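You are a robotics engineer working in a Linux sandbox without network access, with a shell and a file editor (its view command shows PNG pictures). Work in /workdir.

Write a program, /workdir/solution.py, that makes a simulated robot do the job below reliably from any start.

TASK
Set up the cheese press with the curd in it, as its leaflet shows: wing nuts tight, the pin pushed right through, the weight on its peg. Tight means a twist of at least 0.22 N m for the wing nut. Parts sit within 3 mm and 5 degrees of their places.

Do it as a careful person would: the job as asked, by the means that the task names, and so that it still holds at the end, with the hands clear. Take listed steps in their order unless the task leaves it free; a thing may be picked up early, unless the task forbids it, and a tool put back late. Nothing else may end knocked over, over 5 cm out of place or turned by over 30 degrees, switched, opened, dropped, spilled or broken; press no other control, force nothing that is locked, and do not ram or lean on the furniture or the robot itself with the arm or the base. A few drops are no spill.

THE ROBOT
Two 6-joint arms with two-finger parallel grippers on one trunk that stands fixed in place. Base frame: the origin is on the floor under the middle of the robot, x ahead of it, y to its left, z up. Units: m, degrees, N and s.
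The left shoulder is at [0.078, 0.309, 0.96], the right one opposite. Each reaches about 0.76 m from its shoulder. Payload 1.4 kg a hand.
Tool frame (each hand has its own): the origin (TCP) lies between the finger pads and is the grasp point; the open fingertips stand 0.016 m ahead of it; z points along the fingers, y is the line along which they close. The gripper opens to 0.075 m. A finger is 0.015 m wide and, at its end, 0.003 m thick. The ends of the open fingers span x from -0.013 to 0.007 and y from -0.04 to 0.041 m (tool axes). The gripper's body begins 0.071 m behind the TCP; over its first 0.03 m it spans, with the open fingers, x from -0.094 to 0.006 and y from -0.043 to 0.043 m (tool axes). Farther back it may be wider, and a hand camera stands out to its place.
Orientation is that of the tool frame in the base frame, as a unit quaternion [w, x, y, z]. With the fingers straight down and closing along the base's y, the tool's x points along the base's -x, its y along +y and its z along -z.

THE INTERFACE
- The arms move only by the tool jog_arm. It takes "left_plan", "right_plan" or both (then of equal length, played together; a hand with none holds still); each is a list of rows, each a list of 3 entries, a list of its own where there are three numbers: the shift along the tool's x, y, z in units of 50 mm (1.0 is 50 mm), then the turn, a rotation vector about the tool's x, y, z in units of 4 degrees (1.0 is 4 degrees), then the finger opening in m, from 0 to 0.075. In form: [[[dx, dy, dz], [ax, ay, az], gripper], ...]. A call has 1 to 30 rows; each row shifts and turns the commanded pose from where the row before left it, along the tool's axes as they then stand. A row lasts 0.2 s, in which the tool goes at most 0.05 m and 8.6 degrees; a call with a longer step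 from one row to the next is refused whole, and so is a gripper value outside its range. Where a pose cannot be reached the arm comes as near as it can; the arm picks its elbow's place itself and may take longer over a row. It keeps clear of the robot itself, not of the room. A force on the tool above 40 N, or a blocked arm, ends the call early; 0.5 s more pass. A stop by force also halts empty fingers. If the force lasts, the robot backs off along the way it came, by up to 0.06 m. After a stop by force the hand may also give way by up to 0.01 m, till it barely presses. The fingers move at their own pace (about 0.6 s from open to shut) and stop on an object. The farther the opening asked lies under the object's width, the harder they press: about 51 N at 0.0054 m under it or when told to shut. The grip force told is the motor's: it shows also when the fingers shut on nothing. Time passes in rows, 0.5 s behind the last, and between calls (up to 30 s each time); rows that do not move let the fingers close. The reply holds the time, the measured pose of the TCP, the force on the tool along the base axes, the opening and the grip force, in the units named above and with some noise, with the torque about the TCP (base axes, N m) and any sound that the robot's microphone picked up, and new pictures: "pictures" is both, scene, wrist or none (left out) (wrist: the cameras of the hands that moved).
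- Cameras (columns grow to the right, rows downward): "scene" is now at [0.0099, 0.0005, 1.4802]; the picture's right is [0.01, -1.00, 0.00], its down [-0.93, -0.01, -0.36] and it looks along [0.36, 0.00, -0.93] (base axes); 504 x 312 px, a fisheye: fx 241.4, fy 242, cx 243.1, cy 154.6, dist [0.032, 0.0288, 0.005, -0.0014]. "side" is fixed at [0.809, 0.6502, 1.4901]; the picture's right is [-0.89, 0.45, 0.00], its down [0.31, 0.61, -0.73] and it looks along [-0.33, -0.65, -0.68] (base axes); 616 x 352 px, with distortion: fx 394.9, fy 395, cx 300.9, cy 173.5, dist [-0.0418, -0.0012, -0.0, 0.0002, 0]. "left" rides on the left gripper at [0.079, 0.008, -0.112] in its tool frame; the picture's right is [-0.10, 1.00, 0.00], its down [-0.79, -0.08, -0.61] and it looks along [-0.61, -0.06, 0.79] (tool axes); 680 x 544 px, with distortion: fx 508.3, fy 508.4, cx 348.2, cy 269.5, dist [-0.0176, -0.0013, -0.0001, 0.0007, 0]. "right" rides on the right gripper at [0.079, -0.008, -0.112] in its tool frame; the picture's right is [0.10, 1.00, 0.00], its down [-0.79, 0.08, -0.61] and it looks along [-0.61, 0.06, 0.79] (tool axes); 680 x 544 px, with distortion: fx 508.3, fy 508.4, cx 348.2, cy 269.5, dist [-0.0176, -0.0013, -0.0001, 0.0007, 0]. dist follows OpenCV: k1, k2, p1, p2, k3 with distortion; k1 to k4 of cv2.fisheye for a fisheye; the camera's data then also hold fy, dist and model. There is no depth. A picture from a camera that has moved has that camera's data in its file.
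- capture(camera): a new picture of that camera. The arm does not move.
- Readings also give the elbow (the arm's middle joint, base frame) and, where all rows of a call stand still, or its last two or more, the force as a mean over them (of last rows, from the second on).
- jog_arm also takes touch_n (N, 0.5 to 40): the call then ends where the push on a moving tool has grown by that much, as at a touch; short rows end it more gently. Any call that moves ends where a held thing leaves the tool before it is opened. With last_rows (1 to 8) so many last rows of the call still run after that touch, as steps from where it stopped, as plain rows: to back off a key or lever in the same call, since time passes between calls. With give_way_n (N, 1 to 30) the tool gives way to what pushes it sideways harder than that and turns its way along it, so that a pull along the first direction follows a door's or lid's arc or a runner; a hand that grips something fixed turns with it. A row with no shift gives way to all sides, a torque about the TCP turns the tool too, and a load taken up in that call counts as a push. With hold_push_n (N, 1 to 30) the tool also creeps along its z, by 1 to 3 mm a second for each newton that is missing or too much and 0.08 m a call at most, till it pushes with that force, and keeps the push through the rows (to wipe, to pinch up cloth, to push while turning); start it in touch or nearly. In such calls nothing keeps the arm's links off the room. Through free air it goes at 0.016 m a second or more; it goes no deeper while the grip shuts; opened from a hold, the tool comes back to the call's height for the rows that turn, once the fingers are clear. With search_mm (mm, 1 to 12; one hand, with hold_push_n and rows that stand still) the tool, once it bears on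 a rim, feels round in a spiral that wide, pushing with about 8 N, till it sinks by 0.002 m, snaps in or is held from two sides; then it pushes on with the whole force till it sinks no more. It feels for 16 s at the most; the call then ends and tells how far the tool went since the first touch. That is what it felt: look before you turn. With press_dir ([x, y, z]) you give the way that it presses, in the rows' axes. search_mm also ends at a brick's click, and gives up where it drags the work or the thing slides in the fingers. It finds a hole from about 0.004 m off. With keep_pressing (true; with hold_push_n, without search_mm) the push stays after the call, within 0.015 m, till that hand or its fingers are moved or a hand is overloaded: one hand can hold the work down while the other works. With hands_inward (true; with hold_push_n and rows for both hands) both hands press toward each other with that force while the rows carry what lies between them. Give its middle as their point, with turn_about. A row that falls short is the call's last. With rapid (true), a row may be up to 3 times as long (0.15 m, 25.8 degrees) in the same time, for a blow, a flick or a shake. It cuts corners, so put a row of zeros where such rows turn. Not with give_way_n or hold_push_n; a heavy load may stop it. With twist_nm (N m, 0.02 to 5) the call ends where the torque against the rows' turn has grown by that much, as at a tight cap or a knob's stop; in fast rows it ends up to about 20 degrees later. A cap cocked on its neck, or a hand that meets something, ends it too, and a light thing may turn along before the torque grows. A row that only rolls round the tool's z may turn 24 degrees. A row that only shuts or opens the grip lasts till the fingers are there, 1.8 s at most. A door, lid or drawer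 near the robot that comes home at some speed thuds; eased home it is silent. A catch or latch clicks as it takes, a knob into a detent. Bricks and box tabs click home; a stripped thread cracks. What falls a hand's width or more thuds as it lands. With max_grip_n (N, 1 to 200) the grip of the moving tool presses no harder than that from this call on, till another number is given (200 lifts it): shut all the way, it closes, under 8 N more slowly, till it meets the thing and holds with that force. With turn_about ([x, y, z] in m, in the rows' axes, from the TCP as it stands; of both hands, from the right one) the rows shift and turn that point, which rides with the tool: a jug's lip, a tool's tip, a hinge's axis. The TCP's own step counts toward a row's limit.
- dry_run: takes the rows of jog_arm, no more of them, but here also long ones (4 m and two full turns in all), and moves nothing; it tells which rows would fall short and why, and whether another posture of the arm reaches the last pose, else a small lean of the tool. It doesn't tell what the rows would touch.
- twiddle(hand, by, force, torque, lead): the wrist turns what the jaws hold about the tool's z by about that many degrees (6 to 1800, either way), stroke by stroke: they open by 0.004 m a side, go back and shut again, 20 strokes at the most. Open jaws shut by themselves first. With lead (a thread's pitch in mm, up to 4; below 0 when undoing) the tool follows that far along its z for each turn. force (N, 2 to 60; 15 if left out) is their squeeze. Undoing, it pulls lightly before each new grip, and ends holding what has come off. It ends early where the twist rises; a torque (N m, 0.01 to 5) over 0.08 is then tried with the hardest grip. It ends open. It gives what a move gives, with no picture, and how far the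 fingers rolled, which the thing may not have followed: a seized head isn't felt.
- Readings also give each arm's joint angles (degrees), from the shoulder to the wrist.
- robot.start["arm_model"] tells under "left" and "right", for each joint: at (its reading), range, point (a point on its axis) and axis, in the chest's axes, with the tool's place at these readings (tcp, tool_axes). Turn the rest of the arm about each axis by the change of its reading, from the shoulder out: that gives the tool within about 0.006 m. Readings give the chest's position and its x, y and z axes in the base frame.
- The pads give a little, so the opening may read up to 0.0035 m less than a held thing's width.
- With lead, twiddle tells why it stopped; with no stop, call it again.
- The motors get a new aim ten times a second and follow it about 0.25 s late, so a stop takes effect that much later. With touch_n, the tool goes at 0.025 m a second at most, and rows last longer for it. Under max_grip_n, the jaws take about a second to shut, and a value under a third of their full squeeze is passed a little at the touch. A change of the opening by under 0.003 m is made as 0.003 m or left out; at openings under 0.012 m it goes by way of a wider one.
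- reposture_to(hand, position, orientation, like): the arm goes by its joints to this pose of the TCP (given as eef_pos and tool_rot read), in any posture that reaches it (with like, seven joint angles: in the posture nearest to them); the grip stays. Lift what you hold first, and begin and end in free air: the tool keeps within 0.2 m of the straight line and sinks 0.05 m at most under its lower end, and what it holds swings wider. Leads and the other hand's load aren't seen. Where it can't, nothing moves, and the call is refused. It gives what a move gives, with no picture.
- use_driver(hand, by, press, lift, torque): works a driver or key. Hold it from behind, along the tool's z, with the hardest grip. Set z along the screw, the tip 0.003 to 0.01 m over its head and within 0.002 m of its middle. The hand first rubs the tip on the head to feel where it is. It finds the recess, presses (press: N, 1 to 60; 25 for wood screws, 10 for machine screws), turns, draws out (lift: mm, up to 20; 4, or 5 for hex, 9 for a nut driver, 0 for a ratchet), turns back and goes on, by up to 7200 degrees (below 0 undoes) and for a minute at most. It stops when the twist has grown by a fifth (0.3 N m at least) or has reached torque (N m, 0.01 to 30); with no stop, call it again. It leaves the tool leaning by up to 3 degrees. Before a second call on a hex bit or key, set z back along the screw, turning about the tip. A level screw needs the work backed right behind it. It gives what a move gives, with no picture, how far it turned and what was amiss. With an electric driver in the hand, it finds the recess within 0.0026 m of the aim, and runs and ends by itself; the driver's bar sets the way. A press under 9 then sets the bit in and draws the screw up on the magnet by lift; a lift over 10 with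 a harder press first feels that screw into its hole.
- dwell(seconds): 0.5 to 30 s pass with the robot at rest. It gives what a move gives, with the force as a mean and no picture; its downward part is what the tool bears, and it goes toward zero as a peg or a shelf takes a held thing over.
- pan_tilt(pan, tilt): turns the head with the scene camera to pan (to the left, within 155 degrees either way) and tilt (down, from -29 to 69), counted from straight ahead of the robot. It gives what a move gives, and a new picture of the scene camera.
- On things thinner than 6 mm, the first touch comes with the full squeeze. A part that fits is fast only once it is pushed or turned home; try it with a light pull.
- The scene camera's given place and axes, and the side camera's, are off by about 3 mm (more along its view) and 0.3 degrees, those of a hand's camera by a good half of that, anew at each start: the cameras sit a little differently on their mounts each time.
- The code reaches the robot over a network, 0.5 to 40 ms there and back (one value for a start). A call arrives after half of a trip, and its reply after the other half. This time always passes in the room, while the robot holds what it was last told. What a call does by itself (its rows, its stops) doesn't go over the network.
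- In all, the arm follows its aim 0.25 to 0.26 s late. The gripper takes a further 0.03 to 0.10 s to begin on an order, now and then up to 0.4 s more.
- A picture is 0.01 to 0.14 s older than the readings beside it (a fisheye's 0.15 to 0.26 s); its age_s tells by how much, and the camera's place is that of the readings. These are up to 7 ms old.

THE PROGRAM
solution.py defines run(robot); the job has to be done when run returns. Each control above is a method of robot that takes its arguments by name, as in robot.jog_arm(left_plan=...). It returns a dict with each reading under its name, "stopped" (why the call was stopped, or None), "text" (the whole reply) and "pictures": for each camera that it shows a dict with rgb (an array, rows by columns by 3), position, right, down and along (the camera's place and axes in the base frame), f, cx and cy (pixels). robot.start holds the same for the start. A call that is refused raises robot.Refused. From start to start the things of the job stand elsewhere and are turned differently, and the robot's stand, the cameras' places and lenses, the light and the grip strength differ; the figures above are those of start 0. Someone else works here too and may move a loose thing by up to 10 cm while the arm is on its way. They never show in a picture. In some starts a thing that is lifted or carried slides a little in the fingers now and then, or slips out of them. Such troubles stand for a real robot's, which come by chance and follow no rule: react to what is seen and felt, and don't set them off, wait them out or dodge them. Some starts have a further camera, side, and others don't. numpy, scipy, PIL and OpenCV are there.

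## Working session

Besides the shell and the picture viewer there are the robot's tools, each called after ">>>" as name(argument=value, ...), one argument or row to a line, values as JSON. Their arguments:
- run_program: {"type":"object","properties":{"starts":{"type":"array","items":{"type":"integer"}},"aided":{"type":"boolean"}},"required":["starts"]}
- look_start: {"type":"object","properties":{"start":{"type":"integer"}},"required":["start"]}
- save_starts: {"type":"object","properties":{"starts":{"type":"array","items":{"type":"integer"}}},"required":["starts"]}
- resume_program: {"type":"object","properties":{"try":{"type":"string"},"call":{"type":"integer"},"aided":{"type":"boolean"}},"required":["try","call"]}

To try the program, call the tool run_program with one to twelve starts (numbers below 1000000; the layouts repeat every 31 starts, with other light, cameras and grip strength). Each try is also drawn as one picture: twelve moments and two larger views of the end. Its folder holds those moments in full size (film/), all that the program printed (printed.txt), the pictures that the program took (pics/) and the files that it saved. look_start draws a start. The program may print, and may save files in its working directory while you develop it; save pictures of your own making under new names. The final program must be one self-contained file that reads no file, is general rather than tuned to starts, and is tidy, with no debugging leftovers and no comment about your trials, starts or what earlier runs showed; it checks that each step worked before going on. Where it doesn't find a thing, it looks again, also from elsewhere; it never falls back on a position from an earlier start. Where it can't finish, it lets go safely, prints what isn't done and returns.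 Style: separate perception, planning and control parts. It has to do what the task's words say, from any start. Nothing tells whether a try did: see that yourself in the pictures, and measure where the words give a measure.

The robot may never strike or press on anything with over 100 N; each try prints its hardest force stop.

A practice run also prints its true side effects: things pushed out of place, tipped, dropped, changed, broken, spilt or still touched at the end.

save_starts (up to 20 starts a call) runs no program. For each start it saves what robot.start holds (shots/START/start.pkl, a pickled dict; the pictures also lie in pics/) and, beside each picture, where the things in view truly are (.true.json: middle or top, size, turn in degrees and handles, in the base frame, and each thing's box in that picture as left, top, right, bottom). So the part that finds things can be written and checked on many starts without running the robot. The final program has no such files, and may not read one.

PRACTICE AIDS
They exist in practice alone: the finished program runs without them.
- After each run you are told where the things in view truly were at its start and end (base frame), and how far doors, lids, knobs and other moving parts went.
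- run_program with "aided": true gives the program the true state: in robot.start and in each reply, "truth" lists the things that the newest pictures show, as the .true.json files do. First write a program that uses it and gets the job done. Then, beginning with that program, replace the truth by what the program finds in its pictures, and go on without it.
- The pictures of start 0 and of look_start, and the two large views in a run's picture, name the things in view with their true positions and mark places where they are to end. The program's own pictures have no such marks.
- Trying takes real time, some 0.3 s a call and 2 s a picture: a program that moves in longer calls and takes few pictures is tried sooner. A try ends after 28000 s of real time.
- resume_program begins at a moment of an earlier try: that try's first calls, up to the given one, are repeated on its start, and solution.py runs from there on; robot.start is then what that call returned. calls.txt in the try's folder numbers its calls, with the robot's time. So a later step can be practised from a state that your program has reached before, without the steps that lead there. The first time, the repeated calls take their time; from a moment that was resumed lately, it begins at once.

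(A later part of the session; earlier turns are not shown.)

```bash
cd /workdir && export OMP_NUM_THREADS=1 OPENBLAS_NUM_THREADS=1; python - <<'EOF'
import sys; sys.path.insert(0,'dev')
import pickle, numpy as np
from lib import *
st = pickle.load(open('shots/0/start.pkl','rb'))
c = Chain(st,'left'); print((c.limits/DEG).round())
EOF
sed -n 40,98p src/15_chain.py
```

```text
[[-148.  173.]
 [ -88.  118.]
 [   2.  175.]
 [ -88.   88.]
 [   2.  178.]
 [-118.  118.]]
        """Columns of the tool's twist (shift at the origin, turn) for each joint."""
        links = self.links(joints)
        axes, points = (links[:, :3, :3] @ self.axes[..., None])[..., 0], carry(links, self.points[:, None])[:, 0]
        return np.hstack([np.cross(points, axes), axes]).T

    def solve(self, poses):
        """Joint angles for tool poses, elbow up; NaN where out of reach. Limits are not applied."""
        def signed(a, b, axis):
            return np.arctan2(np.sum(np.cross(a, b) * axis, axis=-1), np.sum(a * b, axis=-1))

        poses = inverse(self.stand()) @ poses
        wrist = carry(poses, self.wrist_in_tool)
        outward = unit((wrist - self.foot) * [1, 1, 0])
        swivel = signed(self.outward, outward, self.axes[0])
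        left = rotation(-swivel[..., None] * self.axes[0]) @ poses[..., :3, :3] @ self.rest_pose[:3, :3].T
        roll_axis, pitch_axis, side_axis = left @ self.axes[5], self.axes[3], self.axes[4]
        side = angle_between(roll_axis, pitch_axis) - angle_between(self.axes[5], pitch_axis)
        side = side * np.sign(np.cross(pitch_axis, self.axes[5]) @ side_axis)
        sideways = rotation(side[..., None] * side_axis)
        pitch = signed(np.cross(pitch_axis, sideways @ self.axes[5]), np.cross(pitch_axis, roll_axis), pitch_axis)
        rolled = np.swapaxes(rotation(pitch[..., None] * pitch_axis) @ sideways, -1, -2) @ left
        roll = signed(side_axis, rolled @ side_axis, self.axes[5])
        upper, fore, last = np.diff(self.bends)
        span = self.flat(wrist, outward) - last * np.exp(-1j * pitch) - self.bends[0]
        cosine = (abs(upper) ** 2 + abs(span) ** 2 - abs(fore) ** 2) / (2 * abs(upper) * abs(span))
        elbow = abs(upper) * np.exp(1j * (np.angle(span) + np.arccos(np.clip(cosine, -1, 1))))
        first, second = np.angle(upper / elbow), np.angle(fore / (span - elbow))
        joints = self.rest + np.stack([swivel, first, second - first, pitch - second, side, roll], axis=-1)
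        joints = (joints + np.pi) % (2 * np.pi) - np.pi
        return np.where((np.abs(cosine) < 1)[..., None], joints, np.nan)

    def balls(self, joints):
        """Centres and radii of balls that cover the forearm and the wrist."""
        elbow, pitch = self.points[2:4]
        wrist = carry(self.rest_pose, self.wrist_in_tool)
        cover = [(2, elbow + (pitch - elbow) * t, 0.045) for t in np.linspace(0, 1, 6)]
        motor = self.axes[4] * np.sign(self.axes[4] @ self.outward)
        cover += [(3, wrist + motor * 0.06, 0.045), (3, (wrist + pitch) / 2 + motor * 0.04, 0.04)]
        links = self.links(joints)
        centres = [carry(links[..., link, :, :], centre) for link, centre, _ in cover]
        return np.stack(centres, axis=-2), np.array([radius for _, _, radius in cover])

    def knots(self, joints):
        """The same with balls that cover the hand and its camera."""
        centres, radii = self.balls(joints)
        on_hand = carry(self.tool(joints), HAND_BALLS[:, :3])
        return np.concatenate([centres, on_hand], axis=-2), np.r_[radii, HAND_BALLS[:, 3]]

    def apart(self, joints, other, other_joints):
        """The gap to another arm, by posture of this arm and of that one."""
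        (own, radii), (others, other_radii) = self.knots(joints), other.knots(other_joints)
        gaps = cdist(own.reshape(-1, 3), others.reshape(-1, 3)).reshape(own.shape[:2] + others.shape[:2])
        return np.min(gaps - radii[:, None, None] - other_radii, axis=(1, 3))

    def spare(self, joints):
        """The least angle left to a joint's end; the elbow stays bent."""
        room = np.minimum(joints - self.limits[:, 0], self.limits[:, 1] - joints).min(axis=-1)
        return np.nan_to_num(np.minimum(room, joints[..., 2] - 24 * DEG), nan=-np.pi)
```

```bash
cd /workdir && export OMP_NUM_THREADS=1 OPENBLAS_NUM_THREADS=1; cat > tmp/e.py <<'EOF'
import sys; sys.path.insert(0, 'dev')
from ed import *
sub('52', '''    costs[index] = (np.interp(spare / DEG, [3, 10, 25], [4, 1, 0]) + (tilt / (50 * DEG)) ** 2
''', '''    costs[index] = (np.interp(spare / DEG, [3, 10, 25], [4, 1, 0]) + (tilt / (50 * DEG)) ** 2
                    + np.interp(joints[..., 2].min(axis=1) / DEG, [27, 40, 52], [4, 2, 0])
''')
sub('52', '''NUT_PINCHES = [Pinch((0, 0, 7), Y, 17, 4.5), Pinch((0, 0, 13), X, 37, 5, 1), Pinch((0, 0, 8.5), Y, 17, 3, 2)]''',
'''NUT_PINCHES = [Pinch((0, 0, 7), Y, 17, 4.5), Pinch((0, 0, 13), X, 37, 5, 1), Pinch((0, 0, 8.5), Y, 17, 3, 2),
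               *[Pinch((0, 0, 7), rotation(Z * yaw * DEG) @ Y, 17, 4.5, 3) for yaw in both(25)]]''')
sub('52', "30 * (thread_left(nut) < LAST_TURN) * abs(take.pinch.closing[0])", "30 * (thread_left(nut) < LAST_TURN) * (take.pinch.width > 0.03)")
EOF
python tmp/e.py; ./build.sh dev/harness.py dev/x_run.py; grep -E "drag|inspect|!!" runs/052_start71/log.txt | cut -c1-170 | head -30; ls runs/052_start71/ck*; cat > tmp/s6.py <<'EOF'
import sys,glob; sys.path.insert(0,'/workdir/dev')
from hlib import *
job,_,_=undump(glob.glob('/workdir/runs/052_start71/ck_*3reach.pkl')[0]); sc=job.scene
for t in sc.things: print(t.kind,(t.middle()/MM).round(), end='; ')
print(sc.table.near, sc.table.left, sc.table.right)
d,=sc.all('dish'); m=Mover(sc,job.hands.parked(),d)
try: print(len(m.stages(60)))
except Trouble as e: print(e.args)
for p in PINCHES['dish']:
  for h in HANDS:
    rows=p.clear_of(d.shape); c=pick_costs(Space(sc,h,m.postures,[d],sc.things),(d.pose()@m.turns),p.takes[rows],p.opening); print(h,p.skew,c.min())
EOF
python tmp/s6.py
```

```text
88 drag right rod -124 way [ 13.6 129.3  -0. ] cost 8.0 z 60 from [583.2 -99.8] 5.9 to [589.3 -30.7] -22.4
124 inspect base True at [571.2 -27.8 817.5] yaw -20.6 tilt 0.0
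124 drag right rod 52 way [-80.9 -58.8   0. ] cost 7.9 z 60 from [571.2 -27.8] -20.6 to [495.7 -75.7] -34.0
167 inspect base True at [543.2 -52.4 817.5] yaw -25.4 tilt 0.0
167 drag right rod 52 way [-56.6 -41.1   0. ] cost 7.9 z 60 from [543.2 -52.4] -25.4 to [490.9 -85.9] -35.1
202 inspect base True at [498.8 -89.6 817.5] yaw -34.8 tilt 0.0
202 drag right rod -124 way [26.8 29.7 -0. ] cost 7.4 z 60 from [498.8 -89.6] -34.8 to [513.8 -74.8] -43.6
239 inspect base True at [517.  -71.8 817.5] yaw -44.2 tilt 0.0
239 drag right rod 52 way [-39.1  -8.3   0. ] cost 7.9 z 60 from [517.  -71.8] -44.2 to [481.2 -76.9] -49.4
269 inspect base True at [487.  -85.6 817.5] yaw -48.2 tilt 0.0
269 drag left rod -124 way [-6.2 19.  -0. ] cost 7.2 z 60 from [487.  -85.6] -48.2 to [478.  -69.1] -49.9
308 inspect base True at [478.9 -73.2 817.5] yaw -49.0 tilt 0.0
324 inspect dish True at [691.2 352.6 759.7] yaw -0.9 tilt 0.1
324 !! While fitting the dish: no hand can take the dish <fetch>plan>.
338 inspect base True at [478.8 -73.4 817.5] yaw -49.1 tilt 0.0
350 inspect dish True at [690.6 351.4 759.8] yaw -1.0 tilt 0.1
350 !! While fitting the dish: no hand can take the dish <fetch>plan>.
364 inspect base True at [478.6 -73.3 817.5] yaw -49.0 tilt 0.0
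376 inspect dish True at [690.7 352.7 759.6] yaw -0.8 tilt 0.1
376 !! While fitting the dish: no hand can take the dish <fetch>plan>.
390 inspect base True at [478.7 -73.2 817.5] yaw -49.1 tilt 0.0
runs/052_start71/ck_311.2_3reach.pkl
runs/052_start71/ck_87.1_1parts.pkl
runs/052_start71/ck_88.1_2base.pkl
board [545. 231. 745.]; board [ 555. -392.  745.]; dish [691. 352. 759.]; mould [620. 191. 777.]; curd [518. 211. 770.]; lever [ 688. -351.  769.]; bridge [ 559. -524.  781.]; follower [402. 252. 763.]; pillar [510. 104. 796.]; pillar [413. 424. 753.]; weight [ 437. -505.  761.]; pin [ 366. -374.  748.]; nut [ 538. -385.  759.]; nut [ 534. -258.  759.]; holder [430. 146. 758.]; plunger [404.  91. 769.]; base [479. -73. 818.]; 0.342 0.4865 -0.7135
('there is no room to put the dish down',)
left 0 inf
right 0 inf
left 0 inf
right 0 inf
left 15 1.5592664120751776
right 15 inf
left 25 0.48140061554880254
right 25 inf
left 35 0.78418153218863
right 35 infTraceback (most recent call last):
  File "/workdir/tmp/s6.py", line 11, in <module>
    rows=p.clear_of(d.shape); c=pick_costs(Space(sc,h,m.postures,[d],sc.things),(d.pose()@m.turns),p.takes[rows],p.opening); print(h,p.skew,c.min())
                                                                                                                                            ~~~~~^^
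    return umr_minimum(a, axis, None, out, keepdims, initial, where)
ValueError: zero-size array to reduction operation minimum which has no identity
```

View /workdir/runs/052_start71/film.png

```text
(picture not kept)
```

```bash
cd /workdir && export OMP_NUM_THREADS=1 OPENBLAS_NUM_THREADS=1; cat > tmp/e.py <<'EOF'
import sys; sys.path.insert(0, 'dev')
from ed import *
sub('52', "(-15, -25, -35, -45)", "(-15, -25, -35)")
cut('52', '    def stages(self, count, downs=None):', '    def staging(self', '''    def free_poses(self, rests, ease):
        """Yields poses of the part on free and level places within reach, many of them within both arms' reach.

        With an ease under 1 it may lie nearer to other things, and jut over an edge.
        """
        scene, rng = self.scene, self.scene.rng
        space, places = Space(scene, "left", self.postures, [self.thing, *scene.all("board")]), scene.cells(0.006)
        nearer, farther = np.sort([norm(places - limb.chain.foot[:2]) for limb in scene.limbs.values()], axis=0)
        odds = (0.27 < nearer) * (nearer < 0.58) * (scene.ground(places) < TABLE_TOP + 0.02) * np.where(farther < 0.64, 5, 1)
        for place in rng.choice(np.c_[places, scene.ground(places)], 4000, p=odds / odds.sum()):
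            pose = shift(place) @ turn(Z * rng.uniform(0, 2 * np.pi)) @ rests[rng.integers(len(rests))]
            points = carry(pose, SHAPES[self.kind].sparse)
            rim, foot = ((outline[:, None, :2] + grid(*[both(0.012)] * 2)).reshape(-1, 2)
                         for outline in (points, ease * points + (1 - ease) * points.mean(axis=0)))
            inside = min(foot[:, 0].min() - scene.table.near, scene.table.left - foot[:, 1].max())
            if inside > 0.03 and scene.ground(foot).min() == scene.ground(rim).max() == place[2]:
                points[:, 2] = np.maximum(points[:, 2], TABLE_TOP + 0.03)
                if space.distance(points).min() > 0.029 * ease:
                    yield pose

    def stages(self, count, downs=None):
        rests = [resting(self.kind, down) for down in downs or STAGE_RESTS.get(self.kind, RESTS[self.kind][:1])]
        found = []
        for ease in (1, 0.7, 0.45):
            if len(found) < count / 3:
                found += itertools.islice(self.free_poses(rests, ease), count - len(found))
        if not found:
            raise Trouble(f"there is no room to put the {self.kind} down")
        return np.array(found)

''')
sub('90', '''        for _ in range(6):
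            for rod, way, after''', '''        for _ in range(12):
            for rod, way, after''')
EOF
python tmp/e.py; ./build.sh dev/harness.py dev/x_run.py; grep -E "drag|inspect base" runs/052_start91/log.txt | cut -c1-170 | head -14; time SHOW='!!,NO VIEW,plan,level' python dev/dry.py /workdir/runs/052_start71/ck_311.2_3reach.pkl 2>&1 | head -40
```

```text
93 drag right rod 52 way [-4.2 39.8  0. ] cost 7.3 z 60 from [510.7 -82. ] -154.5 to [508.6 -47. ] -160.3
130 inspect base True at [505.6 -54.8 817.5] yaw -160.3 tilt 0.0
130 drag right rod 52 way [-2.1 19.9  0. ] cost 7.4 z 60 from [505.6 -54.8] -160.3 to [504.4 -37.4] -163.2
163 inspect base True at [503.7 -41.6 817.5] yaw -163.2 tilt 0.0
163 drag right rod -124 way [  14.6 -139.2   -0. ] cost 8.4 z 80 from [503.8 -41.6] -163.2 to [ 515.3 -115.9] 166.4
210 inspect base True at [ 521.6 -119.6  817.4] yaw 168.3 tilt 0.0
210 drag left rod 52 way [46.8 52.   0. ] cost 7.9 z 60 from [ 521.6 -119.6] 168.3 to [566.1 -75.9] 158.8
247 inspect base True at [558.9 -77.8 817.5] yaw 160.9 tilt 0.0
247 drag right rod -124 way [-97.1 -70.5  -0. ] cost 8.1 z 60 from [558.9 -77.8] 160.9 to [ 487.6 -103.9] 137.0
285 inspect base True at [ 495.8 -118.6  817.5] yaw 137.0 tilt 0.0
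285 drag right rod 52 way [39.1  8.3  0. ] cost 7.7 z 60 from [ 495.8 -118.6] 137.0 to [ 531.7 -113.6] 131.9
319 inspect base True at [ 531.8 -106.9  817.5] yaw 134.9 tilt 0.0
372 inspect base True at [ 531.6 -107.2  817.4] yaw 134.7 tilt 0.0
840 inspect base True at [521.6 -98.6 817.4] yaw 135.5 tilt 0.0
plan dish left pinch 3 cost 9.6 tilt 29 -> stage
plan dish left pinch 0 cost 0.5 tilt 0
plan mould left pinch 0 cost 0.8 tilt 31
plan curd left pinch 0 cost 4.5 tilt 30
plan follower left pinch 0 cost 2.2 tilt 15
plan pillar left pinch 0 cost 0.7 tilt 30
plan pillar left pinch 0 cost 4.0 tilt 30
plan bridge right pinch 8 cost 2.7 tilt 30
plan nut right pinch 5 cost 4.2 tilt 15
plan nut right pinch 0 cost 5.5 tilt 15
plan plunger right pinch 0 cost 3.6 tilt 15
plan lever right pinch 17 cost 15.3 tilt 45 -> stage
plan lever left pinch 1 cost 5.5 tilt 45
plan pin right pinch 6 cost 20.6 tilt 15 -> stage
plan pin left pinch 2 cost 11.7 tilt 30
level right pinch 2 cost 2.1 with gap 2.1
plan weight right pinch 0 cost 0.6 tilt 16
--- 71: t 2237 cpu 61 done 13
real	1m2.376s
user	1m1.849s
sys	0m0.397s
```

```bash
cd /workdir && export OMP_NUM_THREADS=1 OPENBLAS_NUM_THREADS=1; f=$(ls shots/0/pics/*scene*.true.json | head -1); python -c "
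import json,sys
d=json.load(open('$f'))
for t in (d if isinstance(d,list) else d.get('things',d)):
    if 'curd' in str(t) or 'mould' in str(t): print(t)
" | cut -c1-400; grep -n '"curd"\|"mould"\|"follower"\|"dish"' -A2 src/10_parts.py | head -40; grep -n "def squashed_curd" -A8 src/10_parts.py; cat tmp/s5.py; python tmp/s5.py 2>&1 | head -20; SHOW='!!,drag' timeout 100 python dev/dry.py /workdir/runs/052_start91/ck_321.8_3reach.pkl | head -3
```

```text
{'name': 'cheese mould', 'centre': [0.665, 0.112, 0.776], 'size': [0.067, 0.067, 0.052], 'yaw': -64.0, 'tilt': 0, 'foot_top_z': [0.75, 0.802], 'box': [207, 50, 226, 71]}
{'name': 'cheese curd', 'centre': [0.514, 0.23, 0.77], 'size': [0.054, 0.054, 0.04], 'yaw': 89.0, 'tilt': 0, 'foot_top_z': [0.75, 0.79], 'box': [173, 85, 190, 103]}
{'name': 'curd board', 'centre': [0.534, 0.188, 0.753], 'size': [0.26, 0.32, 0.026], 'yaw': -83.0, 'tilt': 0, 'foot_top_z': [0.74, 0.766], 'box': [160, 58, 234, 135]}
32:    "dish": Shape([Tube(100, 0, 18, "grey", bore=95), Tube(95, 0, 4, "grey"), Tube(73, 4, 8, "grey", bore=69)],
33-                  step=6),
34:    "mould": Shape([Tube(67, 0, 52, "grey", bore=59.8), Tube(60, 0, 3, "grey")], step=5),
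35:    "curd": Shape([Tube(54, 0, 40, "grey", soft=3)]),
36:    "follower": Shape([Tube(58, 0, 12, "red", soft=0.8), Tube(28, 12, 26, "red", soft=0.8)]),
37-    "pillar": Shape([Tube(25.7, 0, 92, "red", bore=9.2)], step=3),
38-    "bridge": Shape([box(both(104), both(19), (0, 16), "pale")]
--
55:COUNTS = {"base": 1, "dish": 1, "mould": 1, "curd": 1, "lever": 1, "bridge": 1, "follower": 1, "pillar": 2,
56-          "weight": 1, "pin": 1, "nut": 2, "holder": 1, "plunger": 1}
57-FLAT = ("board", "base", "holder")
58:ROUND = ("dish", "mould", "curd", "follower", "pillar", "plunger", "weight")
59:EITHER_END = ("curd", "pillar", "weight")
60-
61-# The ways in which a part can lie, the usual one first: its own direction that then points down.
62:RESTS = {"dish": [-Z, Z], "mould": [-Z, X, Z], "curd": [-Z, X], "follower": [-Z, Z, X + Z], "pillar": [-Z, X],
63-         "bridge": [-Z, Y, -Y], "nut": [-Z, Y, Y - Z, Z], "plunger": [-Z, X - 0.08 * Z, Z], "lever": [-Z, Y, -Y],
64-         "pin": [Y, Z], "weight": [-Z, X], "board": [-Z], "base": [-Z], "holder": [-Z]}
67:def squashed_curd(width):
68-    """The curd's shape between fingers that close along its y."""
69-    rim = Tube(54, 0, 40).spokes(27, 6) * [27.5, np.clip(width / 2 / MM, 20, 27), 0]
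70-    return Shape([Hull(np.vstack([rim + Z * 2, rim + Z * 40]), "grey", 3)])
71-
72-
73-def symmetries(kind):
74-    """The turns that leave a part looking the same."""
75-    count = 24 if kind in ROUND else {"pin": 6, "holder": 4, "nut": 2, "board": 2}.get(kind, 1)
import sys,glob,re; sys.path.insert(0,'/workdir/dev')
from hlib import *
import hlib
TR={63:(3,-2),65:(-2,-2),66:(2,-3),68:(-1,0),70:(0,-3),83:(0,-3),90:(1,-3),91:(-2,-1),69:(0,0)}
for d in sorted(glob.glob(f'/workdir/runs/052_start*')):
    for l in open(d+'/log.txt'):
        if ' lift ' in l: ll=l
        if 'confirm curd' in l:
            n=int(ll.split()[1][1:]); sc,views,free,seen,_=undump(f'{d}/v{n:03d}.pkl'); t=free[-1]; P=views[-1].postures; T=P[t.parent].pose(); m,=sc.all('mould')
            ax=np.array([unit(np.cross(T[:3,1],Z)),unit(T[:3,1]*[1,1,0])])
            print(d[-2:],n,t.parent,'tilt %.0f'%(angle_between(T[:3,2],-Z)/DEG),'fwd',(ax@T[:3,2]).round(1),'gap %.1f'%(P[t.parent].gap/MM),re.search('lift \S+',ll)[0],'foot',ax@(t.pose(P)-m.pose())[:3,3]/MM,'axis',ax@t.pose(P)[:3,2]/DEG,'true end',ax[:,:2]@TR[int(d[-2:])], 'tip z %.1f'%(carry(inverse(m.pose())@T,Z*0.016)[2]/MM))
/workdir/tmp/s5.py:11: SyntaxWarning: invalid escape sequence '\S'
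  print(d[-2:],n,t.parent,'tilt %.0f'%(angle_between(T[:3,2],-Z)/DEG),'fwd',(ax@T[:3,2]).round(1),'gap %.1f'%(P[t.parent].gap/MM),re.search('lift \S+',ll)[0],'foot',ax@(t.pose(P)-m.pose())[:3,3]/MM,'axis',ax@t.pose(P)[:3,2]/DEG,'true end',ax[:,:2]@TR[int(d[-2:])], 'tip z %.1f'%(carry(inverse(m.pose())@T,Z*0.016)[2]/MM))
63 64 left tilt 19 fwd [ 0.3 -0. ] gap 47.5 lift 26.1/49 foot [1.3 0.7] axis [0.2 0. ] true end [3.6 0.5] tip z 57.4
65 68 left tilt 19 fwd [ 0.3 -0. ] gap 47.0 lift 26.5/49 foot [-1.3 -1.4] axis [0.  0.1] true end [-0.8 -2.7] tip z 55.6
66 60 left tilt 19 fwd [ 0.3 -0. ] gap 47.3 lift 30.9/49 foot [ 1.1 -0.1] axis [-2.5  0.8] true end [ 3.4 -1.2] tip z 59.8
68 72 left tilt 17 fwd [ 0.3 -0. ] gap 47.9 lift 29.9/49 foot [-0.6 -0.4] axis [-0.7  0.7] true end [-0.8 -0.6] tip z 56.8
69 43 left tilt 48 fwd [ 0.7 -0. ] gap 46.8 lift 30.4/49 foot [ 0.1 -0.1] axis [-0.7  2.2] true end [0. 0.] tip z 63.9
70 71 left tilt 18 fwd [ 0.3 -0. ] gap 47.5 lift 28.8/49 foot [0.2 0. ] axis [0.  0.6] true end [ 1.7 -2.5] tip z 60.1
83 36 left tilt 18 fwd [ 0.3 -0. ] gap 47.3 lift 29.8/49 foot [ 1.5 -0.2] axis [-1.4  0.7] true end [ 1.5 -2.6] tip z 58.4
90 55 left tilt 33 fwd [ 0.5 -0. ] gap 47.2 lift 29.6/49 foot [0.3 0. ] axis [-1.9 -0.4] true end [ 2.8 -1.5] tip z 62.5
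91 84 left tilt 47 fwd [ 0.7 -0. ] gap 45.8 lift 30.2/49 foot [ 1.  -1.5] axis [-0.4 -0.3] true end [-0.6 -2.2] tip z 64.8
!! While fitting the lever: no hand can take the lever <fetch>plan>.
:
                                    ~~~~~~~~~~~^^^^^^^^^^^^^^^^^^
```

```bash
cd /workdir && export OMP_NUM_THREADS=1 OPENBLAS_NUM_THREADS=1; mkdir -p tmp/j/base_start91; (SHOW='!!,drag,plan lever' timeout 400 python dev/dry.py /workdir/runs/052_start91/ck_93.3_2base.pkl > tmp/o1.txt 2>&1 &  SHOW='!!,drag,plan lever' timeout 400 python dev/dry.py 29 > tmp/o2.txt 2>&1; wait); cut -c1-140 tmp/o1.txt tmp/o2.txt | head -40
```

```text
drag right rod 52 way [-4.2 39.8  0. ] cost 7.3 z 60 from [510.7 -82. ] -154.5 to [508.6 -47. ] -160.3
drag right rod 52 way [ 40.  -69.3   0. ] cost 7.6 z 60 from [508.3 -51.7] -160.3 to [ 543.7 -111. ] -148.2
drag left rod -124 way [-89.   64.7  -0. ] cost 7.9 z 60 from [ 543.1 -111.5] -148.2 to [488.3 -84.1] -124.6
drag left rod -124 way [-156.5   33.3   -0. ] cost 8.2 z 60 from [489.1 -84.7] -124.6 to [402.2 -74.7] -90.2
plan lever right pinch 39 cost 47.6 tilt 58 -> stage
!! While fitting the lever: no hand can take the lever <fetch>plan>.
plan lever right pinch 39 cost 36.3 tilt 30 -> stage
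plan lever right pinch 1 cost 2.2 tilt 15
--- 91: t 2081 cpu 112 done 13
drag right rod 52 way [-15.45 -47.55   0.  ] cost 7.4 z 60 from [507.46 -81.58] -154.7 to [ 489.78 -124.85] -149.3
drag left rod -124 way [53.53 59.45 -0.  ] cost 7.9 z 60 from [ 489.14 -125.32] -149.3 to [548.06 -74.27] -144.7
drag left rod -124 way [-107.6    22.87   -0.  ] cost 7.9 z 60 from [548.13 -74.3 ] -144.7 to [470.6  -82.17] -124.7
drag right rod 52 way [19.56 -4.16  0.  ] cost 7.4 z 60 from [470.68 -81.84] -124.7 to [488.12 -84.57] -121.9
drag left rod -124 way [-156.5    33.27   -0.  ] cost 8.2 z 60 from [488.08 -84.61] -121.9 to [402.59 -71.32] -87.3
plan lever right pinch 56 cost 60.6 tilt 37 -> stage
plan lever right pinch 18 cost 17.4 tilt 45 -> stage
plan lever right pinch 2 cost 2.1 tilt 0
--- 29: t 1665 cpu 96 done 13
```

```bash
cd /workdir && export OMP_NUM_THREADS=1 OPENBLAS_NUM_THREADS=1; cat tmp/t6.py; python tmp/t6.py 29:lever 2>&1 | head -30; ls shots/29/pics
```

```text
import sys; sys.path[:0] = ['/workdir/dev', '/workdir/tmp']
from pair import *
import sv
for arg in sys.argv[1:]:
    s, kind = arg.split(':'); s = int(s)
    job, _, _ = undump(f'/workdir/tmp/j/base_start{s}/fail.pkl'); sc = job.scene; sc.failed_takes = []; post = job.hands.parked(); seat = next(x for x in job.seats if not x.thing)
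    goal = goal_of(seat, sc.all(seat.host)[0].pose())
    print(s, [(x['centre'], x['yaw'], x['tilt']) for x in sv.truth(s) if sv.KIND[x['name']] == kind])
    for t in sc.all(kind):
        P = t.pose(); print(s, kind, t.middle() / MM, 'radial', norm(t.middle()[:2] - [(.06, .3), (.06, -.3)]).min() // MM, 'up in part', P[2, :3].round(2).tolist(), 'x', P[:3, 0].round(2).tolist(), 'near', [(o.kind, int(d / MM)) for o in sc.things if o is not t and (d := o.shape.distance(carry(inverse(o.pose()) @ P, t.shape.points)).min()) < 0.06])
        M = Mover(sc, post, t); st = M.staging(); out = []
        for i, p in enumerate(PINCHES[kind]):
            rows = p.clear_of(SHAPES[kind])
            for h in HANDS:
                c = pick_costs(Space(sc, h, post, [t], sc.things), P @ M.turns, p.takes[rows], p.opening).min(axis=1, initial=np.inf)
                if c.min(initial=np.inf) < np.inf: out.append(f'{i}{h[0]} {c.min():.0f}/{(c + M.placing(h, p, st, rows)).min():.0f}')
        print('    ', *out, sep=' | ')
29 [([0.729, -0.277, 0.764], 84.0, 17)]
29 lever [ 727.89 -278.01  761.21] radial 668.0 up in part [-0.04, 0.3, 0.95] x [0.12, 0.99, -0.04] near [('board', -1)]
     | 39r 3/inf | 40r 3/inf | 56r 26/inf
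000_left.json
000_left.png
000_left.true.json
000_right.json
000_right.png
000_right.true.json
000_scene.json
000_scene.png
000_scene.true.json
000_side.json
000_side.png
000_side.true.json
```

```bash
cd /workdir && export OMP_NUM_THREADS=1 OPENBLAS_NUM_THREADS=1; cat > tmp/e.py <<'EOF'
import sys; sys.path.insert(0, 'dev')
from ed import *
sub('80', '''    def attend(self, arm, across=None):
        """Brings the other hand's camera to where it sees the part meet its fit, across the look of an arm's camera."""
''', '''    def attend(self, arm, *earlier):
        """Brings the other hand's camera to where it sees the part meet its fit, but not as in the earlier views."""
''')
sub('80', "eyes = [(across or arm).limb.camera.pose(postures)[:3, 3]]", "eyes = [arm.limb.camera.pose(postures)[:3, 3]] + [view.pose()[:3, 3] for view in earlier]")
sub('80', "self.attend(arm, watcher)", "self.attend(arm, earlier)")
sub('dev/dry.py', "if job.mishaps == 1: G", "os.makedirs(f'/workdir/tmp/j/base_start{s}', exist_ok=True)\n        if job.mishaps == 1: G")
sub('dev/harness.py', "            notes = [l for", '''            tr = {t['name']: np.array(t['centre']) for t in r.get('truth') or []}
            if 'cheese curd' in tr and 'cheese mould' in tr and norm((d := (tr['cheese curd'] - tr['cheese mould']) / MM)[:2]) < 15 and str(d) != _S.get('curd'):
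                _S['curd'] = str(d); say('  TRUE curd', d, 'mould', tr['cheese mould'] / MM)
            notes = [l for''')
open('dev/x_always.py', 'w').write('''Scene.shows_press = lambda s, v, f=Scene.shows_press: say('  own sees', f(s, v))
_grip = Rig.grip
def _g(self, arm, opening, force=None):
    _grip(self, arm, opening, force)
    if 0.045 < opening < 0.07 and _S['job'].done == 5: self.look(other_than(arm.hand)); say(f'  opened {arm.gap / MM:.1f} tool y', arm.tool()[:3, 1])
Rig.grip = _g
''')
EOF
python tmp/e.py; ./build.sh dev/harness.py dev/x_always.py dev/x_run.py; time SHOW='!!,NO VIEW,cross' LAY="11 12" tmp/two.sh dev/dry.py | cut -c1-30 | tr '\n' ';'; grep -n "truth" dev/*.py | head -5
```

```text
  cross  angle 49 from [ 0.24 ;  cross  angle 32 from [ 0.06 ;  cross  angle 51 from [ 0.02 ;  cross  angle 24 from [-0.02 ;  cross  angle 54 from [  0.17;  cross  angle 51 from [ -0.05;  cross  angle 73 from [ 0.   ;  cross  angle 85 from [-0.05 ;  cross  angle 15 from [ 0.06 ;  cross  angle 43 from [-0.06 ;  cross  angle 60 from [-0.   ;  cross  angle 33 from [  0.01;  cross  angle 47 from [ 0.01 ;--- 11: t 2178 cpu 74 done 13;  cross  angle 47 from [ 0.4  ;  cross  angle 28 from [-0.16 ;  cross  angle 42 from [-0.02 ;  cross  angle 30 from [-0.   ;  cross  angle 28 from [  0.02;  cross  angle 33 from [ -0.15;  cross  angle 20 from [ 0.02 ;  cross  angle 46 from [ 0.05 ;  cross  angle 61 from [ 0.03 ;  cross  angle 34 from [ 0.01 ;  cross  angle 41 from [ 0.   ;  cross  angle 35 from [  0.01;  cross  angle 54 from [ 0.02 ;--- 12: t 1706 cpu 61 done 13;dev/harness.py:44:            tr = {t['name']: np.array(t['centre']) for t in r.get('truth') or []}
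dev/hlib.py:3262:            tr = {t['name']: np.array(t['centre']) for t in r.get('truth') or []}
real	1m16.613s
user	2m17.244s
sys	0m0.840s
```

```bash
cd /workdir && export OMP_NUM_THREADS=1 OPENBLAS_NUM_THREADS=1; python - <<'EOF'
import sys; sys.path.insert(0, 'dev')
from ed import *
sub('80', "+ [view.pose()[:3, 3] for view in earlier]", "+ 2 * [view.pose()[:3, 3] for view in earlier]")
EOF
sed -i 's/^UNTIL = .*/UNTIL = 9/' dev/x_run.py; ./build.sh dev/harness.py dev/x_always.py dev/x_run.py; time SHOW='!!,NO VIEW,cross' LAY="11 12" tmp/two.sh dev/dry.py | cut -c1-17 | tr '\n' ';'
```

```text
  cross  angle 49;  cross  angle 32;  cross  angle 51;  cross  angle 24;  cross  angle 54;  cross  angle 60;--- 11: t 381 cpu;  cross  angle 47;  cross  angle 28;  cross  angle 42;  cross  angle 52;  cross  angle 28;  cross  angle 58;--- 12: t 395 cpu;real	0m20.216s
user	0m35.568s
sys	0m0.487s
```

>>> run_program(
  starts=[71,91,73,74,76,77,78,80],
  aided=true,
)

```text
start 71: the program ran to its end; ended at 954 s after 588 calls; force stops 0; side effects: none; picture: runs/053_start71/film.png
truly, at the start (base frame, m): cheese press base middle [0.582, -0.101, 0.817], turned 6.0 degrees; whey dish middle [0.692, 0.351, 0.759], turned -62.0 degrees; cheese mould middle [0.621, 0.19, 0.776], turned -91.0 degrees; cheese curd middle [0.519, 0.21, 0.77], turned 16.0 degrees; round follower middle [0.403, 0.251, 0.763], turned -143.0 degrees; press pillar middle [0.51, 0.103, 0.796], turned -88.0 degrees; press pillar middle [0.414, 0.423, 0.753], turned 180.0 degrees; press bridge middle [0.557, -0.524, 0.78], turned -114.0 degrees; press plunger middle [0.404, 0.09, 0.769], turned 93.0 degrees; press lever middle [0.687, -0.352, 0.769], turned -107.0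 degrees; pivot pin middle [0.365, -0.374, 0.748], turned -177.0 degrees; iron weight middle [0.436, -0.505, 0.761], turned -9.0 degrees; wing nut middle [0.533, -0.258, 0.759], turned 169.0 degrees; wing nut middle [0.537, -0.386, 0.759], turned 84.0 degrees; curd board middle [0.545, 0.23, 0.753], turned -90.0 degrees; lever board middle [0.554, -0.393, 0.745], turned -107.0 degrees
truly, at the end (base frame, m): cheese press base middle [0.484, -0.075, 0.817], turned -55.0 degrees; whey dish middle [0.465, -0.047, 0.777], turned 121.0 degrees; cheese mould middle [0.465, -0.047, 0.798], turned -110.0 degrees; cheese curd middle [0.467, -0.049, 0.795], turned 1.0 degrees; round follower middle [0.465, -0.048, 0.828], turned 116.0 degrees; press pillar middle [0.413, 0.026, 0.814], turned -87.0 degrees; press pillar middle [0.515, -0.119, 0.814], turned -84.0 degrees; press bridge middle [0.557, -0.524, 0.78], turned -114.0 degrees; press plunger middle [0.404, 0.09, 0.769], turned 93.0 degrees; press lever middle [0.687, -0.352, 0.769], turned -107.0 degrees; pivot pin middle [0.365, -0.374, 0.748], turned -177.0 degrees; iron weight middle [0.436, -0.505, 0.761], turned -9.0 degrees; wing nut middle [0.533, -0.258, 0.759], turned 169.0 degrees; wing nut middle [0.537, -0.386, 0.759], turned 84.0 degrees; lever board middle [0.554, -0.393, 0.745], turned -107.0 degrees; curd board middle [0.545, 0.23, 0.753], turned -90.0 degrees
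END 9 of 9 mishaps 0

start 91: the program ran to its end; ended at 854 s after 531 calls; force stops 0; side effects: none; picture: runs/053_start91/film.png
truly, at the start (base frame, m): cheese press base middle [0.509, -0.081, 0.817], turned -154.0 degrees; whey dish middle [0.678, 0.372, 0.757], turned -4.0 degrees; cheese mould middle [0.602, 0.136, 0.776], turned -128.0 degrees; cheese curd middle [0.54, 0.23, 0.77], turned 95.0 degrees; round follower middle [0.504, 0.116, 0.763], turned 111.0 degrees; press pillar middle [0.689, 0.106, 0.796], turned -127.0 degrees; press pillar middle [0.396, 0.427, 0.753], turned -1.0 degrees; press bridge middle [0.597, -0.459, 0.78], turned 96.0 degrees; press plunger middle [0.482, 0.395, 0.749], turned 173.0 degrees; press lever middle [0.729, -0.277, 0.764], turned 84.0 degrees; pivot pin middle [0.391, -0.316, 0.753], turned -124.0 degrees; iron weight middle [0.461, -0.47, 0.764], turned -90.0 degrees; wing nut middle [0.504, -0.258, 0.752], turned -107.0 degrees; wing nut middle [0.506, -0.381, 0.759], turned -90.0 degrees; curd board middle [0.545, 0.23, 0.753], turned -90.0 degrees; lever board middle [0.551, -0.399, 0.745], turned -90.0 degrees
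truly, at the end (base frame, m): cheese press base middle [0.392, -0.062, 0.817], turned -93.0 degrees; whey dish middle [0.394, -0.028, 0.777], turned 7.0 degrees; cheese mould middle [0.395, -0.028, 0.798], turned -161.0 degrees; cheese curd middle [0.396, -0.031, 0.795], turned 63.0 degrees; round follower middle [0.395, -0.028, 0.828], turned 93.0 degrees; press pillar middle [0.399, 0.06, 0.814], turned -139.0 degrees; press pillar middle [0.389, -0.115, 0.814], turned 117.0 degrees; press bridge middle [0.597, -0.459, 0.78], turned 96.0 degrees; press plunger middle [0.482, 0.395, 0.749], turned 173.0 degrees; press lever middle [0.729, -0.277, 0.764], turned 84.0 degrees; pivot pin middle [0.391, -0.316, 0.753], turned -124.0 degrees; iron weight middle [0.461, -0.47, 0.764], turned -90.0 degrees; wing nut middle [0.504, -0.258, 0.752], turned -107.0 degrees; wing nut middle [0.506, -0.381, 0.759], turned -90.0 degrees; lever board middle [0.551, -0.399, 0.745], turned -90.0 degrees; curd board middle [0.545, 0.23, 0.753], turned -90.0 degrees
END 9 of 9 mishaps 0

start 73: the program ran to its end; ended at 642 s after 403 calls; force stops 0; side effects: none; picture: runs/053_start73/film.png
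truly, at the start (base frame, m): cheese press base middle [0.414, 0.061, 0.817], turned -98.0 degrees; whey dish middle [0.647, 0.412, 0.758], turned -4.0 degrees; cheese mould middle [0.654, 0.247, 0.773], turned 136.0 degrees; cheese curd middle [0.465, 0.465, 0.77], turned 40.0 degrees; round follower middle [0.457, 0.307, 0.763], turned -138.0 degrees; press pillar middle [0.351, 0.418, 0.796], turned 2.0 degrees; press pillar middle [0.344, 0.509, 0.796], turned -143.0 degrees; press bridge middle [0.584, -0.367, 0.78], turned 1.0 degrees; press plunger middle [0.389, 0.545, 0.749], turned 174.0 degrees; press lever middle [0.633, -0.136, 0.769], turned -103.0 degrees; pivot pin middle [0.44, -0.204, 0.758], turned 177.0 degrees; iron weight middle [0.358, -0.316, 0.76], turned -41.0 degrees; wing nut middle [0.481, -0.153, 0.759], turned 73.0 degrees; wing nut middle [0.511, -0.206, 0.759], turned 72.0 degrees; lever board middle [0.53, -0.259, 0.745], turned -89.0 degrees; curd board middle [0.481, 0.38, 0.753], turned -92.0 degrees
truly, at the end (base frame, m): cheese press base middle [0.394, 0.073, 0.817], turned -103.0 degrees; whey dish middle [0.402, 0.107, 0.777], turned -154.0 degrees; cheese mould middle [0.402, 0.106, 0.798], turned 109.0 degrees; cheese curd middle [0.403, 0.103, 0.795], turned 29.0 degrees; round follower middle [0.402, 0.106, 0.828], turned 134.0 degrees; press pillar middle [0.421, 0.193, 0.814], turned -26.0 degrees; press pillar middle [0.382, 0.021, 0.814], turned 150.0 degrees; press bridge middle [0.584, -0.367, 0.78], turned 1.0 degrees; press plunger middle [0.389, 0.545, 0.749], turned 174.0 degrees; press lever middle [0.633, -0.136, 0.769], turned -103.0 degrees; pivot pin middle [0.44, -0.204, 0.758], turned 177.0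 degrees; iron weight middle [0.358, -0.316, 0.76], turned -41.0 degrees; wing nut middle [0.481, -0.153, 0.759], turned 73.0 degrees; wing nut middle [0.511, -0.206, 0.759], turned 72.0 degrees; lever board middle [0.53, -0.259, 0.745], turned -89.0 degrees; curd board middle [0.481, 0.38, 0.753], turned -92.0 degrees
END 9 of 9 mishaps 0

start 74: the program ran to its end; ended at 1004 s after 590 calls; force stops 0; side effects: none; picture: runs/053_start74/film.png
truly, at the start (base frame, m): cheese press base middle [0.555, -0.014, 0.817], turned -13.0 degrees; whey dish middle [0.581, 0.413, 0.759], turned -17.0 degrees; cheese mould middle [0.657, 0.149, 0.773], turned 30.0 degrees; cheese curd middle [0.447, 0.239, 0.77], turned 150.0 degrees; round follower middle [0.343, 0.29, 0.763], turned -122.0 degrees; press pillar middle [0.468, 0.462, 0.753], turned 10.0 degrees; press pillar middle [0.482, 0.137, 0.796], turned -157.0 degrees; press bridge middle [0.589, -0.411, 0.78], turned -173.0 degrees; press plunger middle [0.44, 0.335, 0.779], turned -6.0 degrees; press lever middle [0.602, -0.251, 0.769], turned 81.0 degrees; pivot pin middle [0.321, -0.407, 0.748], turned 154.0 degrees; iron weight middle [0.386, -0.431, 0.764], turned 6.0 degrees; wing nut middle [0.444, -0.267, 0.759], turned -84.0 degrees; wing nut middle [0.444, -0.362, 0.759], turned 105.0 degrees; curd board middle [0.491, 0.268, 0.753], turned -81.0 degrees; lever board middle [0.499, -0.351, 0.745], turned -84.0 degrees
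truly, at the end (base frame, m): cheese press base middle [0.423, -0.052, 0.817], turned -57.0 degrees; whey dish middle [0.405, -0.025, 0.777], turned -115.0 degrees; cheese mould middle [0.405, -0.027, 0.798], turned 19.0 degrees; cheese curd middle [0.404, -0.03, 0.795], turned 125.0 degrees; round follower middle [0.404, -0.027, 0.828], turned 90.0 degrees; press pillar middle [0.452, -0.098, 0.814], turned -87.0 degrees; press pillar middle [0.357, 0.051, 0.814], turned 180.0 degrees; press bridge middle [0.589, -0.411, 0.78], turned -173.0 degrees; press plunger middle [0.441, 0.335, 0.779], turned -5.0 degrees; press lever middle [0.602, -0.251, 0.769], turned 81.0 degrees; pivot pin middle [0.321, -0.407, 0.748], turned 154.0 degrees; iron weight middle [0.386, -0.431, 0.764], turned 6.0 degrees; wing nut middle [0.444, -0.267, 0.759], turned -84.0 degrees; wing nut middle [0.444, -0.362, 0.759], turned 105.0 degrees; lever board middle [0.499, -0.351, 0.745], turned -84.0 degrees; cheese press leaflet middle [0.854, -0.236, 0.873], turned -95.0 degrees
END 9 of 9 mishaps 0

start 76: the program ran to its end; ended at 631 s after 406 calls; force stops 0; side effects: none; picture: runs/053_start76/film.png
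truly, at the start (base frame, m): cheese press base middle [0.474, 0.053, 0.817], turned -6.0 degrees; whey dish middle [0.664, 0.383, 0.759], turned 93.0 degrees; cheese mould middle [0.599, 0.25, 0.776], turned -138.0 degrees; cheese curd middle [0.527, 0.378, 0.77], turned 106.0 degrees; round follower middle [0.383, 0.268, 0.763], turned 18.0 degrees; press pillar middle [0.404, 0.427, 0.796], turned 30.0 degrees; press pillar middle [0.476, 0.501, 0.753], turned 7.0 degrees; press bridge middle [0.567, -0.283, 0.78], turned 109.0 degrees; press plunger middle [0.417, 0.371, 0.779], turned 131.0 degrees; press lever middle [0.667, -0.276, 0.769], turned -69.0 degrees; pivot pin middle [0.373, -0.303, 0.758], turned 61.0 degrees; iron weight middle [0.444, -0.312, 0.764], turned -78.0 degrees; wing nut middle [0.461, -0.176, 0.759], turned -153.0 degrees; wing nut middle [0.484, -0.249, 0.759], turned -68.0 degrees; curd board middle [0.521, 0.324, 0.753], turned -78.0 degrees; lever board middle [0.517, -0.225, 0.745], turned -78.0 degrees
truly, at the end (base frame, m): cheese press base middle [0.441, 0.085, 0.817], turned 0.0 degrees; whey dish middle [0.406, 0.083, 0.777], turned 103.0 degrees; cheese mould middle [0.407, 0.082, 0.798], turned -170.0 degrees; cheese curd middle [0.409, 0.08, 0.795], turned 67.0 degrees; round follower middle [0.407, 0.081, 0.828], turned 48.0 degrees; press pillar middle [0.319, 0.085, 0.814], turned -60.0 degrees; press pillar middle [0.495, 0.084, 0.814], turned 135.0 degrees; press bridge middle [0.567, -0.283, 0.78], turned 109.0 degrees; press plunger middle [0.417, 0.371, 0.779], turned 131.0 degrees; press lever middle [0.667, -0.276, 0.769], turned -69.0 degrees; pivot pin middle [0.373, -0.303, 0.758], turned 61.0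 degrees; iron weight middle [0.444, -0.312, 0.764], turned -78.0 degrees; wing nut middle [0.461, -0.176, 0.759], turned -153.0 degrees; wing nut middle [0.484, -0.249, 0.759], turned -68.0 degrees; curd board middle [0.521, 0.324, 0.753], turned -78.0 degrees; lever board middle [0.517, -0.225, 0.745], turned -78.0 degrees
END 9 of 9 mishaps 1

start 77: the program ran to its end; ended at 609 s after 391 calls; force stops 0; side effects: none; picture: runs/053_start77/film.png
truly, at the start (base frame, m): cheese press base middle [0.453, 0.054, 0.817], turned -156.0 degrees; whey dish middle [0.554, 0.466, 0.759], turned -50.0 degrees; cheese mould middle [0.535, 0.323, 0.776], turned -66.0 degrees; cheese curd middle [0.413, 0.38, 0.77], turned 170.0 degrees; round follower middle [0.301, 0.351, 0.763], turned -34.0 degrees; press pillar middle [0.407, 0.273, 0.796], turned 155.0 degrees; press pillar middle [0.599, 0.353, 0.796], turned 92.0 degrees; press bridge middle [0.516, -0.332, 0.78], turned -103.0 degrees; press plunger middle [0.348, 0.292, 0.779], turned 97.0 degrees; press lever middle [0.573, -0.433, 0.769], turned 86.0 degrees; pivot pin middle [0.36, -0.304, 0.758], turned -131.0 degrees; iron weight middle [0.336, -0.431, 0.762], turned 139.0 degrees; wing nut middle [0.46, -0.173, 0.752], turned -125.0 degrees; wing nut middle [0.414, -0.229, 0.759], turned 65.0 degrees; curd board middle [0.439, 0.357, 0.753], turned -82.0 degrees; lever board middle [0.482, -0.324, 0.745], turned -103.0 degrees
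truly, at the end (base frame, m): cheese press base middle [0.375, 0.046, 0.817], turned -125.0 degrees; whey dish middle [0.394, 0.076, 0.777], turned 159.0 degrees; cheese mould middle [0.395, 0.075, 0.798], turned -114.0 degrees; cheese curd middle [0.397, 0.073, 0.795], turned 117.0 degrees; round follower middle [0.395, 0.075, 0.828], turned -39.0 degrees; press pillar middle [0.447, 0.146, 0.814], turned 140.0 degrees; press pillar middle [0.345, 0.003, 0.814], turned 32.0 degrees; press bridge middle [0.516, -0.332, 0.78], turned -103.0 degrees; press plunger middle [0.348, 0.292, 0.779], turned 97.0 degrees; press lever middle [0.573, -0.433, 0.769], turned 86.0 degrees; pivot pin middle [0.36, -0.304, 0.758], turned -131.0 degrees; iron weight middle [0.336, -0.431, 0.762], turned 139.0 degrees; wing nut middle [0.46, -0.173, 0.752], turned -125.0 degrees; wing nut middle [0.414, -0.229, 0.759], turned 65.0 degrees; lever board middle [0.482, -0.324, 0.745], turned -103.0 degrees; curd board middle [0.439, 0.357, 0.753], turned -82.0 degrees
END 9 of 9 mishaps 0

start 78: the program ran to its end; ended at 680 s after 418 calls; force stops 0; side effects: none; picture: runs/053_start78/film.png
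truly, at the start (base frame, m): cheese press base middle [0.448, -0.04, 0.817], turned 109.0 degrees; whey dish middle [0.651, 0.394, 0.759], turned 111.0 degrees; cheese mould middle [0.64, 0.165, 0.776], turned 127.0 degrees; cheese curd middle [0.411, 0.346, 0.77], turned 75.0 degrees; round follower middle [0.464, 0.208, 0.763], turned -67.0 degrees; press pillar middle [0.566, 0.293, 0.796], turned 35.0 degrees; press pillar middle [0.37, 0.24, 0.796], turned -118.0 degrees; press bridge middle [0.538, -0.5, 0.776], turned 2.0 degrees; press plunger middle [0.331, 0.389, 0.769], turned -139.0 degrees; press lever middle [0.655, -0.215, 0.769], turned -127.0 degrees; pivot pin middle [0.341, -0.383, 0.758], turned 104.0 degrees; iron weight middle [0.377, -0.477, 0.764], turned 71.0 degrees; wing nut middle [0.469, -0.256, 0.759], turned 95.0 degrees; wing nut middle [0.455, -0.387, 0.759], turned 98.0 degrees; lever board middle [0.495, -0.35, 0.745], turned -90.0 degrees; curd board middle [0.506, 0.276, 0.753], turned -87.0 degrees
truly, at the end (base frame, m): cheese press base middle [0.374, -0.031, 0.817], turned 84.0 degrees; whey dish middle [0.369, -0.066, 0.777], turned -36.0 degrees; cheese mould middle [0.369, -0.067, 0.798], turned 92.0 degrees; cheese curd middle [0.37, -0.07, 0.795], turned 13.0 degrees; round follower middle [0.369, -0.066, 0.828], turned -111.0 degrees; press pillar middle [0.38, 0.022, 0.814], turned 9.0 degrees; press pillar middle [0.362, -0.153, 0.814], turned -151.0 degrees; press bridge middle [0.538, -0.5, 0.776], turned 2.0 degrees; press plunger middle [0.331, 0.389, 0.769], turned -139.0 degrees; press lever middle [0.655, -0.215, 0.769], turned -127.0 degrees; pivot pin middle [0.341, -0.383, 0.758], turned 104.0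 degrees; iron weight middle [0.377, -0.477, 0.764], turned 71.0 degrees; wing nut middle [0.469, -0.256, 0.759], turned 95.0 degrees; wing nut middle [0.455, -0.387, 0.759], turned 98.0 degrees; curd board middle [0.506, 0.276, 0.753], turned -87.0 degrees; lever board middle [0.495, -0.35, 0.745], turned -90.0 degrees
END 9 of 9 mishaps 0

start 80: the program ran to its end; ended at 1355 s after 769 calls; force stops 0; side effects: press pillar on the floor; picture: runs/053_start80/film.png
truly, at the start (base frame, m): cheese press base middle [0.542, -0.213, 0.817], turned 18.0 degrees; whey dish middle [0.592, 0.168, 0.759], turned -2.0 degrees; cheese mould middle [0.588, 0.028, 0.776], turned 3.0 degrees; cheese curd middle [0.44, 0.224, 0.77], turned -81.0 degrees; round follower middle [0.319, 0.213, 0.759], turned -84.0 degrees; press pillar middle [0.494, -0.013, 0.786], turned 144.0 degrees; press pillar middle [0.419, -0.014, 0.786], turned 25.0 degrees; press bridge middle [0.537, -0.524, 0.78], turned -96.0 degrees; press plunger middle [0.493, 0.041, 0.779], turned 93.0 degrees; press lever middle [0.643, -0.597, 0.769], turned 100.0 degrees; pivot pin middle [0.408, -0.484, 0.758], turned 108.0 degrees; iron weight middle [0.385, -0.631, 0.764], turned -117.0 degrees; wing nut middle [0.473, -0.376, 0.752], turned 103.0 degrees; wing nut middle [0.44, -0.545, 0.759], turned 12.0 degrees; curd board middle [0.495, 0.13, 0.753], turned -90.0 degrees; lever board middle [0.503, -0.521, 0.745], turned -96.0 degrees
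truly, at the end (base frame, m): cheese press base middle [0.442, -0.215, 0.817], turned 42.0 degrees; whey dish middle [0.416, -0.237, 0.777], turned -39.0 degrees; cheese mould middle [0.415, -0.238, 0.798], turned -48.0 degrees; cheese curd middle [0.412, -0.237, 0.795], turned -114.0 degrees; round follower middle [0.416, -0.237, 0.828], turned 64.0 degrees; press pillar middle [0.295, -0.279, 0.013], turned -48.0 degrees; press pillar middle [0.35, -0.297, 0.814], turned -20.0 degrees; press bridge middle [0.537, -0.524, 0.78], turned -96.0 degrees; press plunger middle [0.485, 0.014, 0.757], turned 167.0 degrees; press lever middle [0.643, -0.597, 0.769], turned 100.0 degrees; pivot pin middle [0.408, -0.484, 0.758], turned 108.0 degrees; iron weight middle [0.385, -0.631, 0.764], turned -117.0 degrees; wing nut middle [0.473, -0.376, 0.752], turned 103.0 degrees; wing nut middle [0.44, -0.545, 0.759], turned 12.0 degrees; lever board middle [0.503, -0.521, 0.745], turned -96.0 degrees; curd board middle [0.495, 0.13, 0.753], turned -90.0 degrees
END 8 of 9 mishaps 3
```

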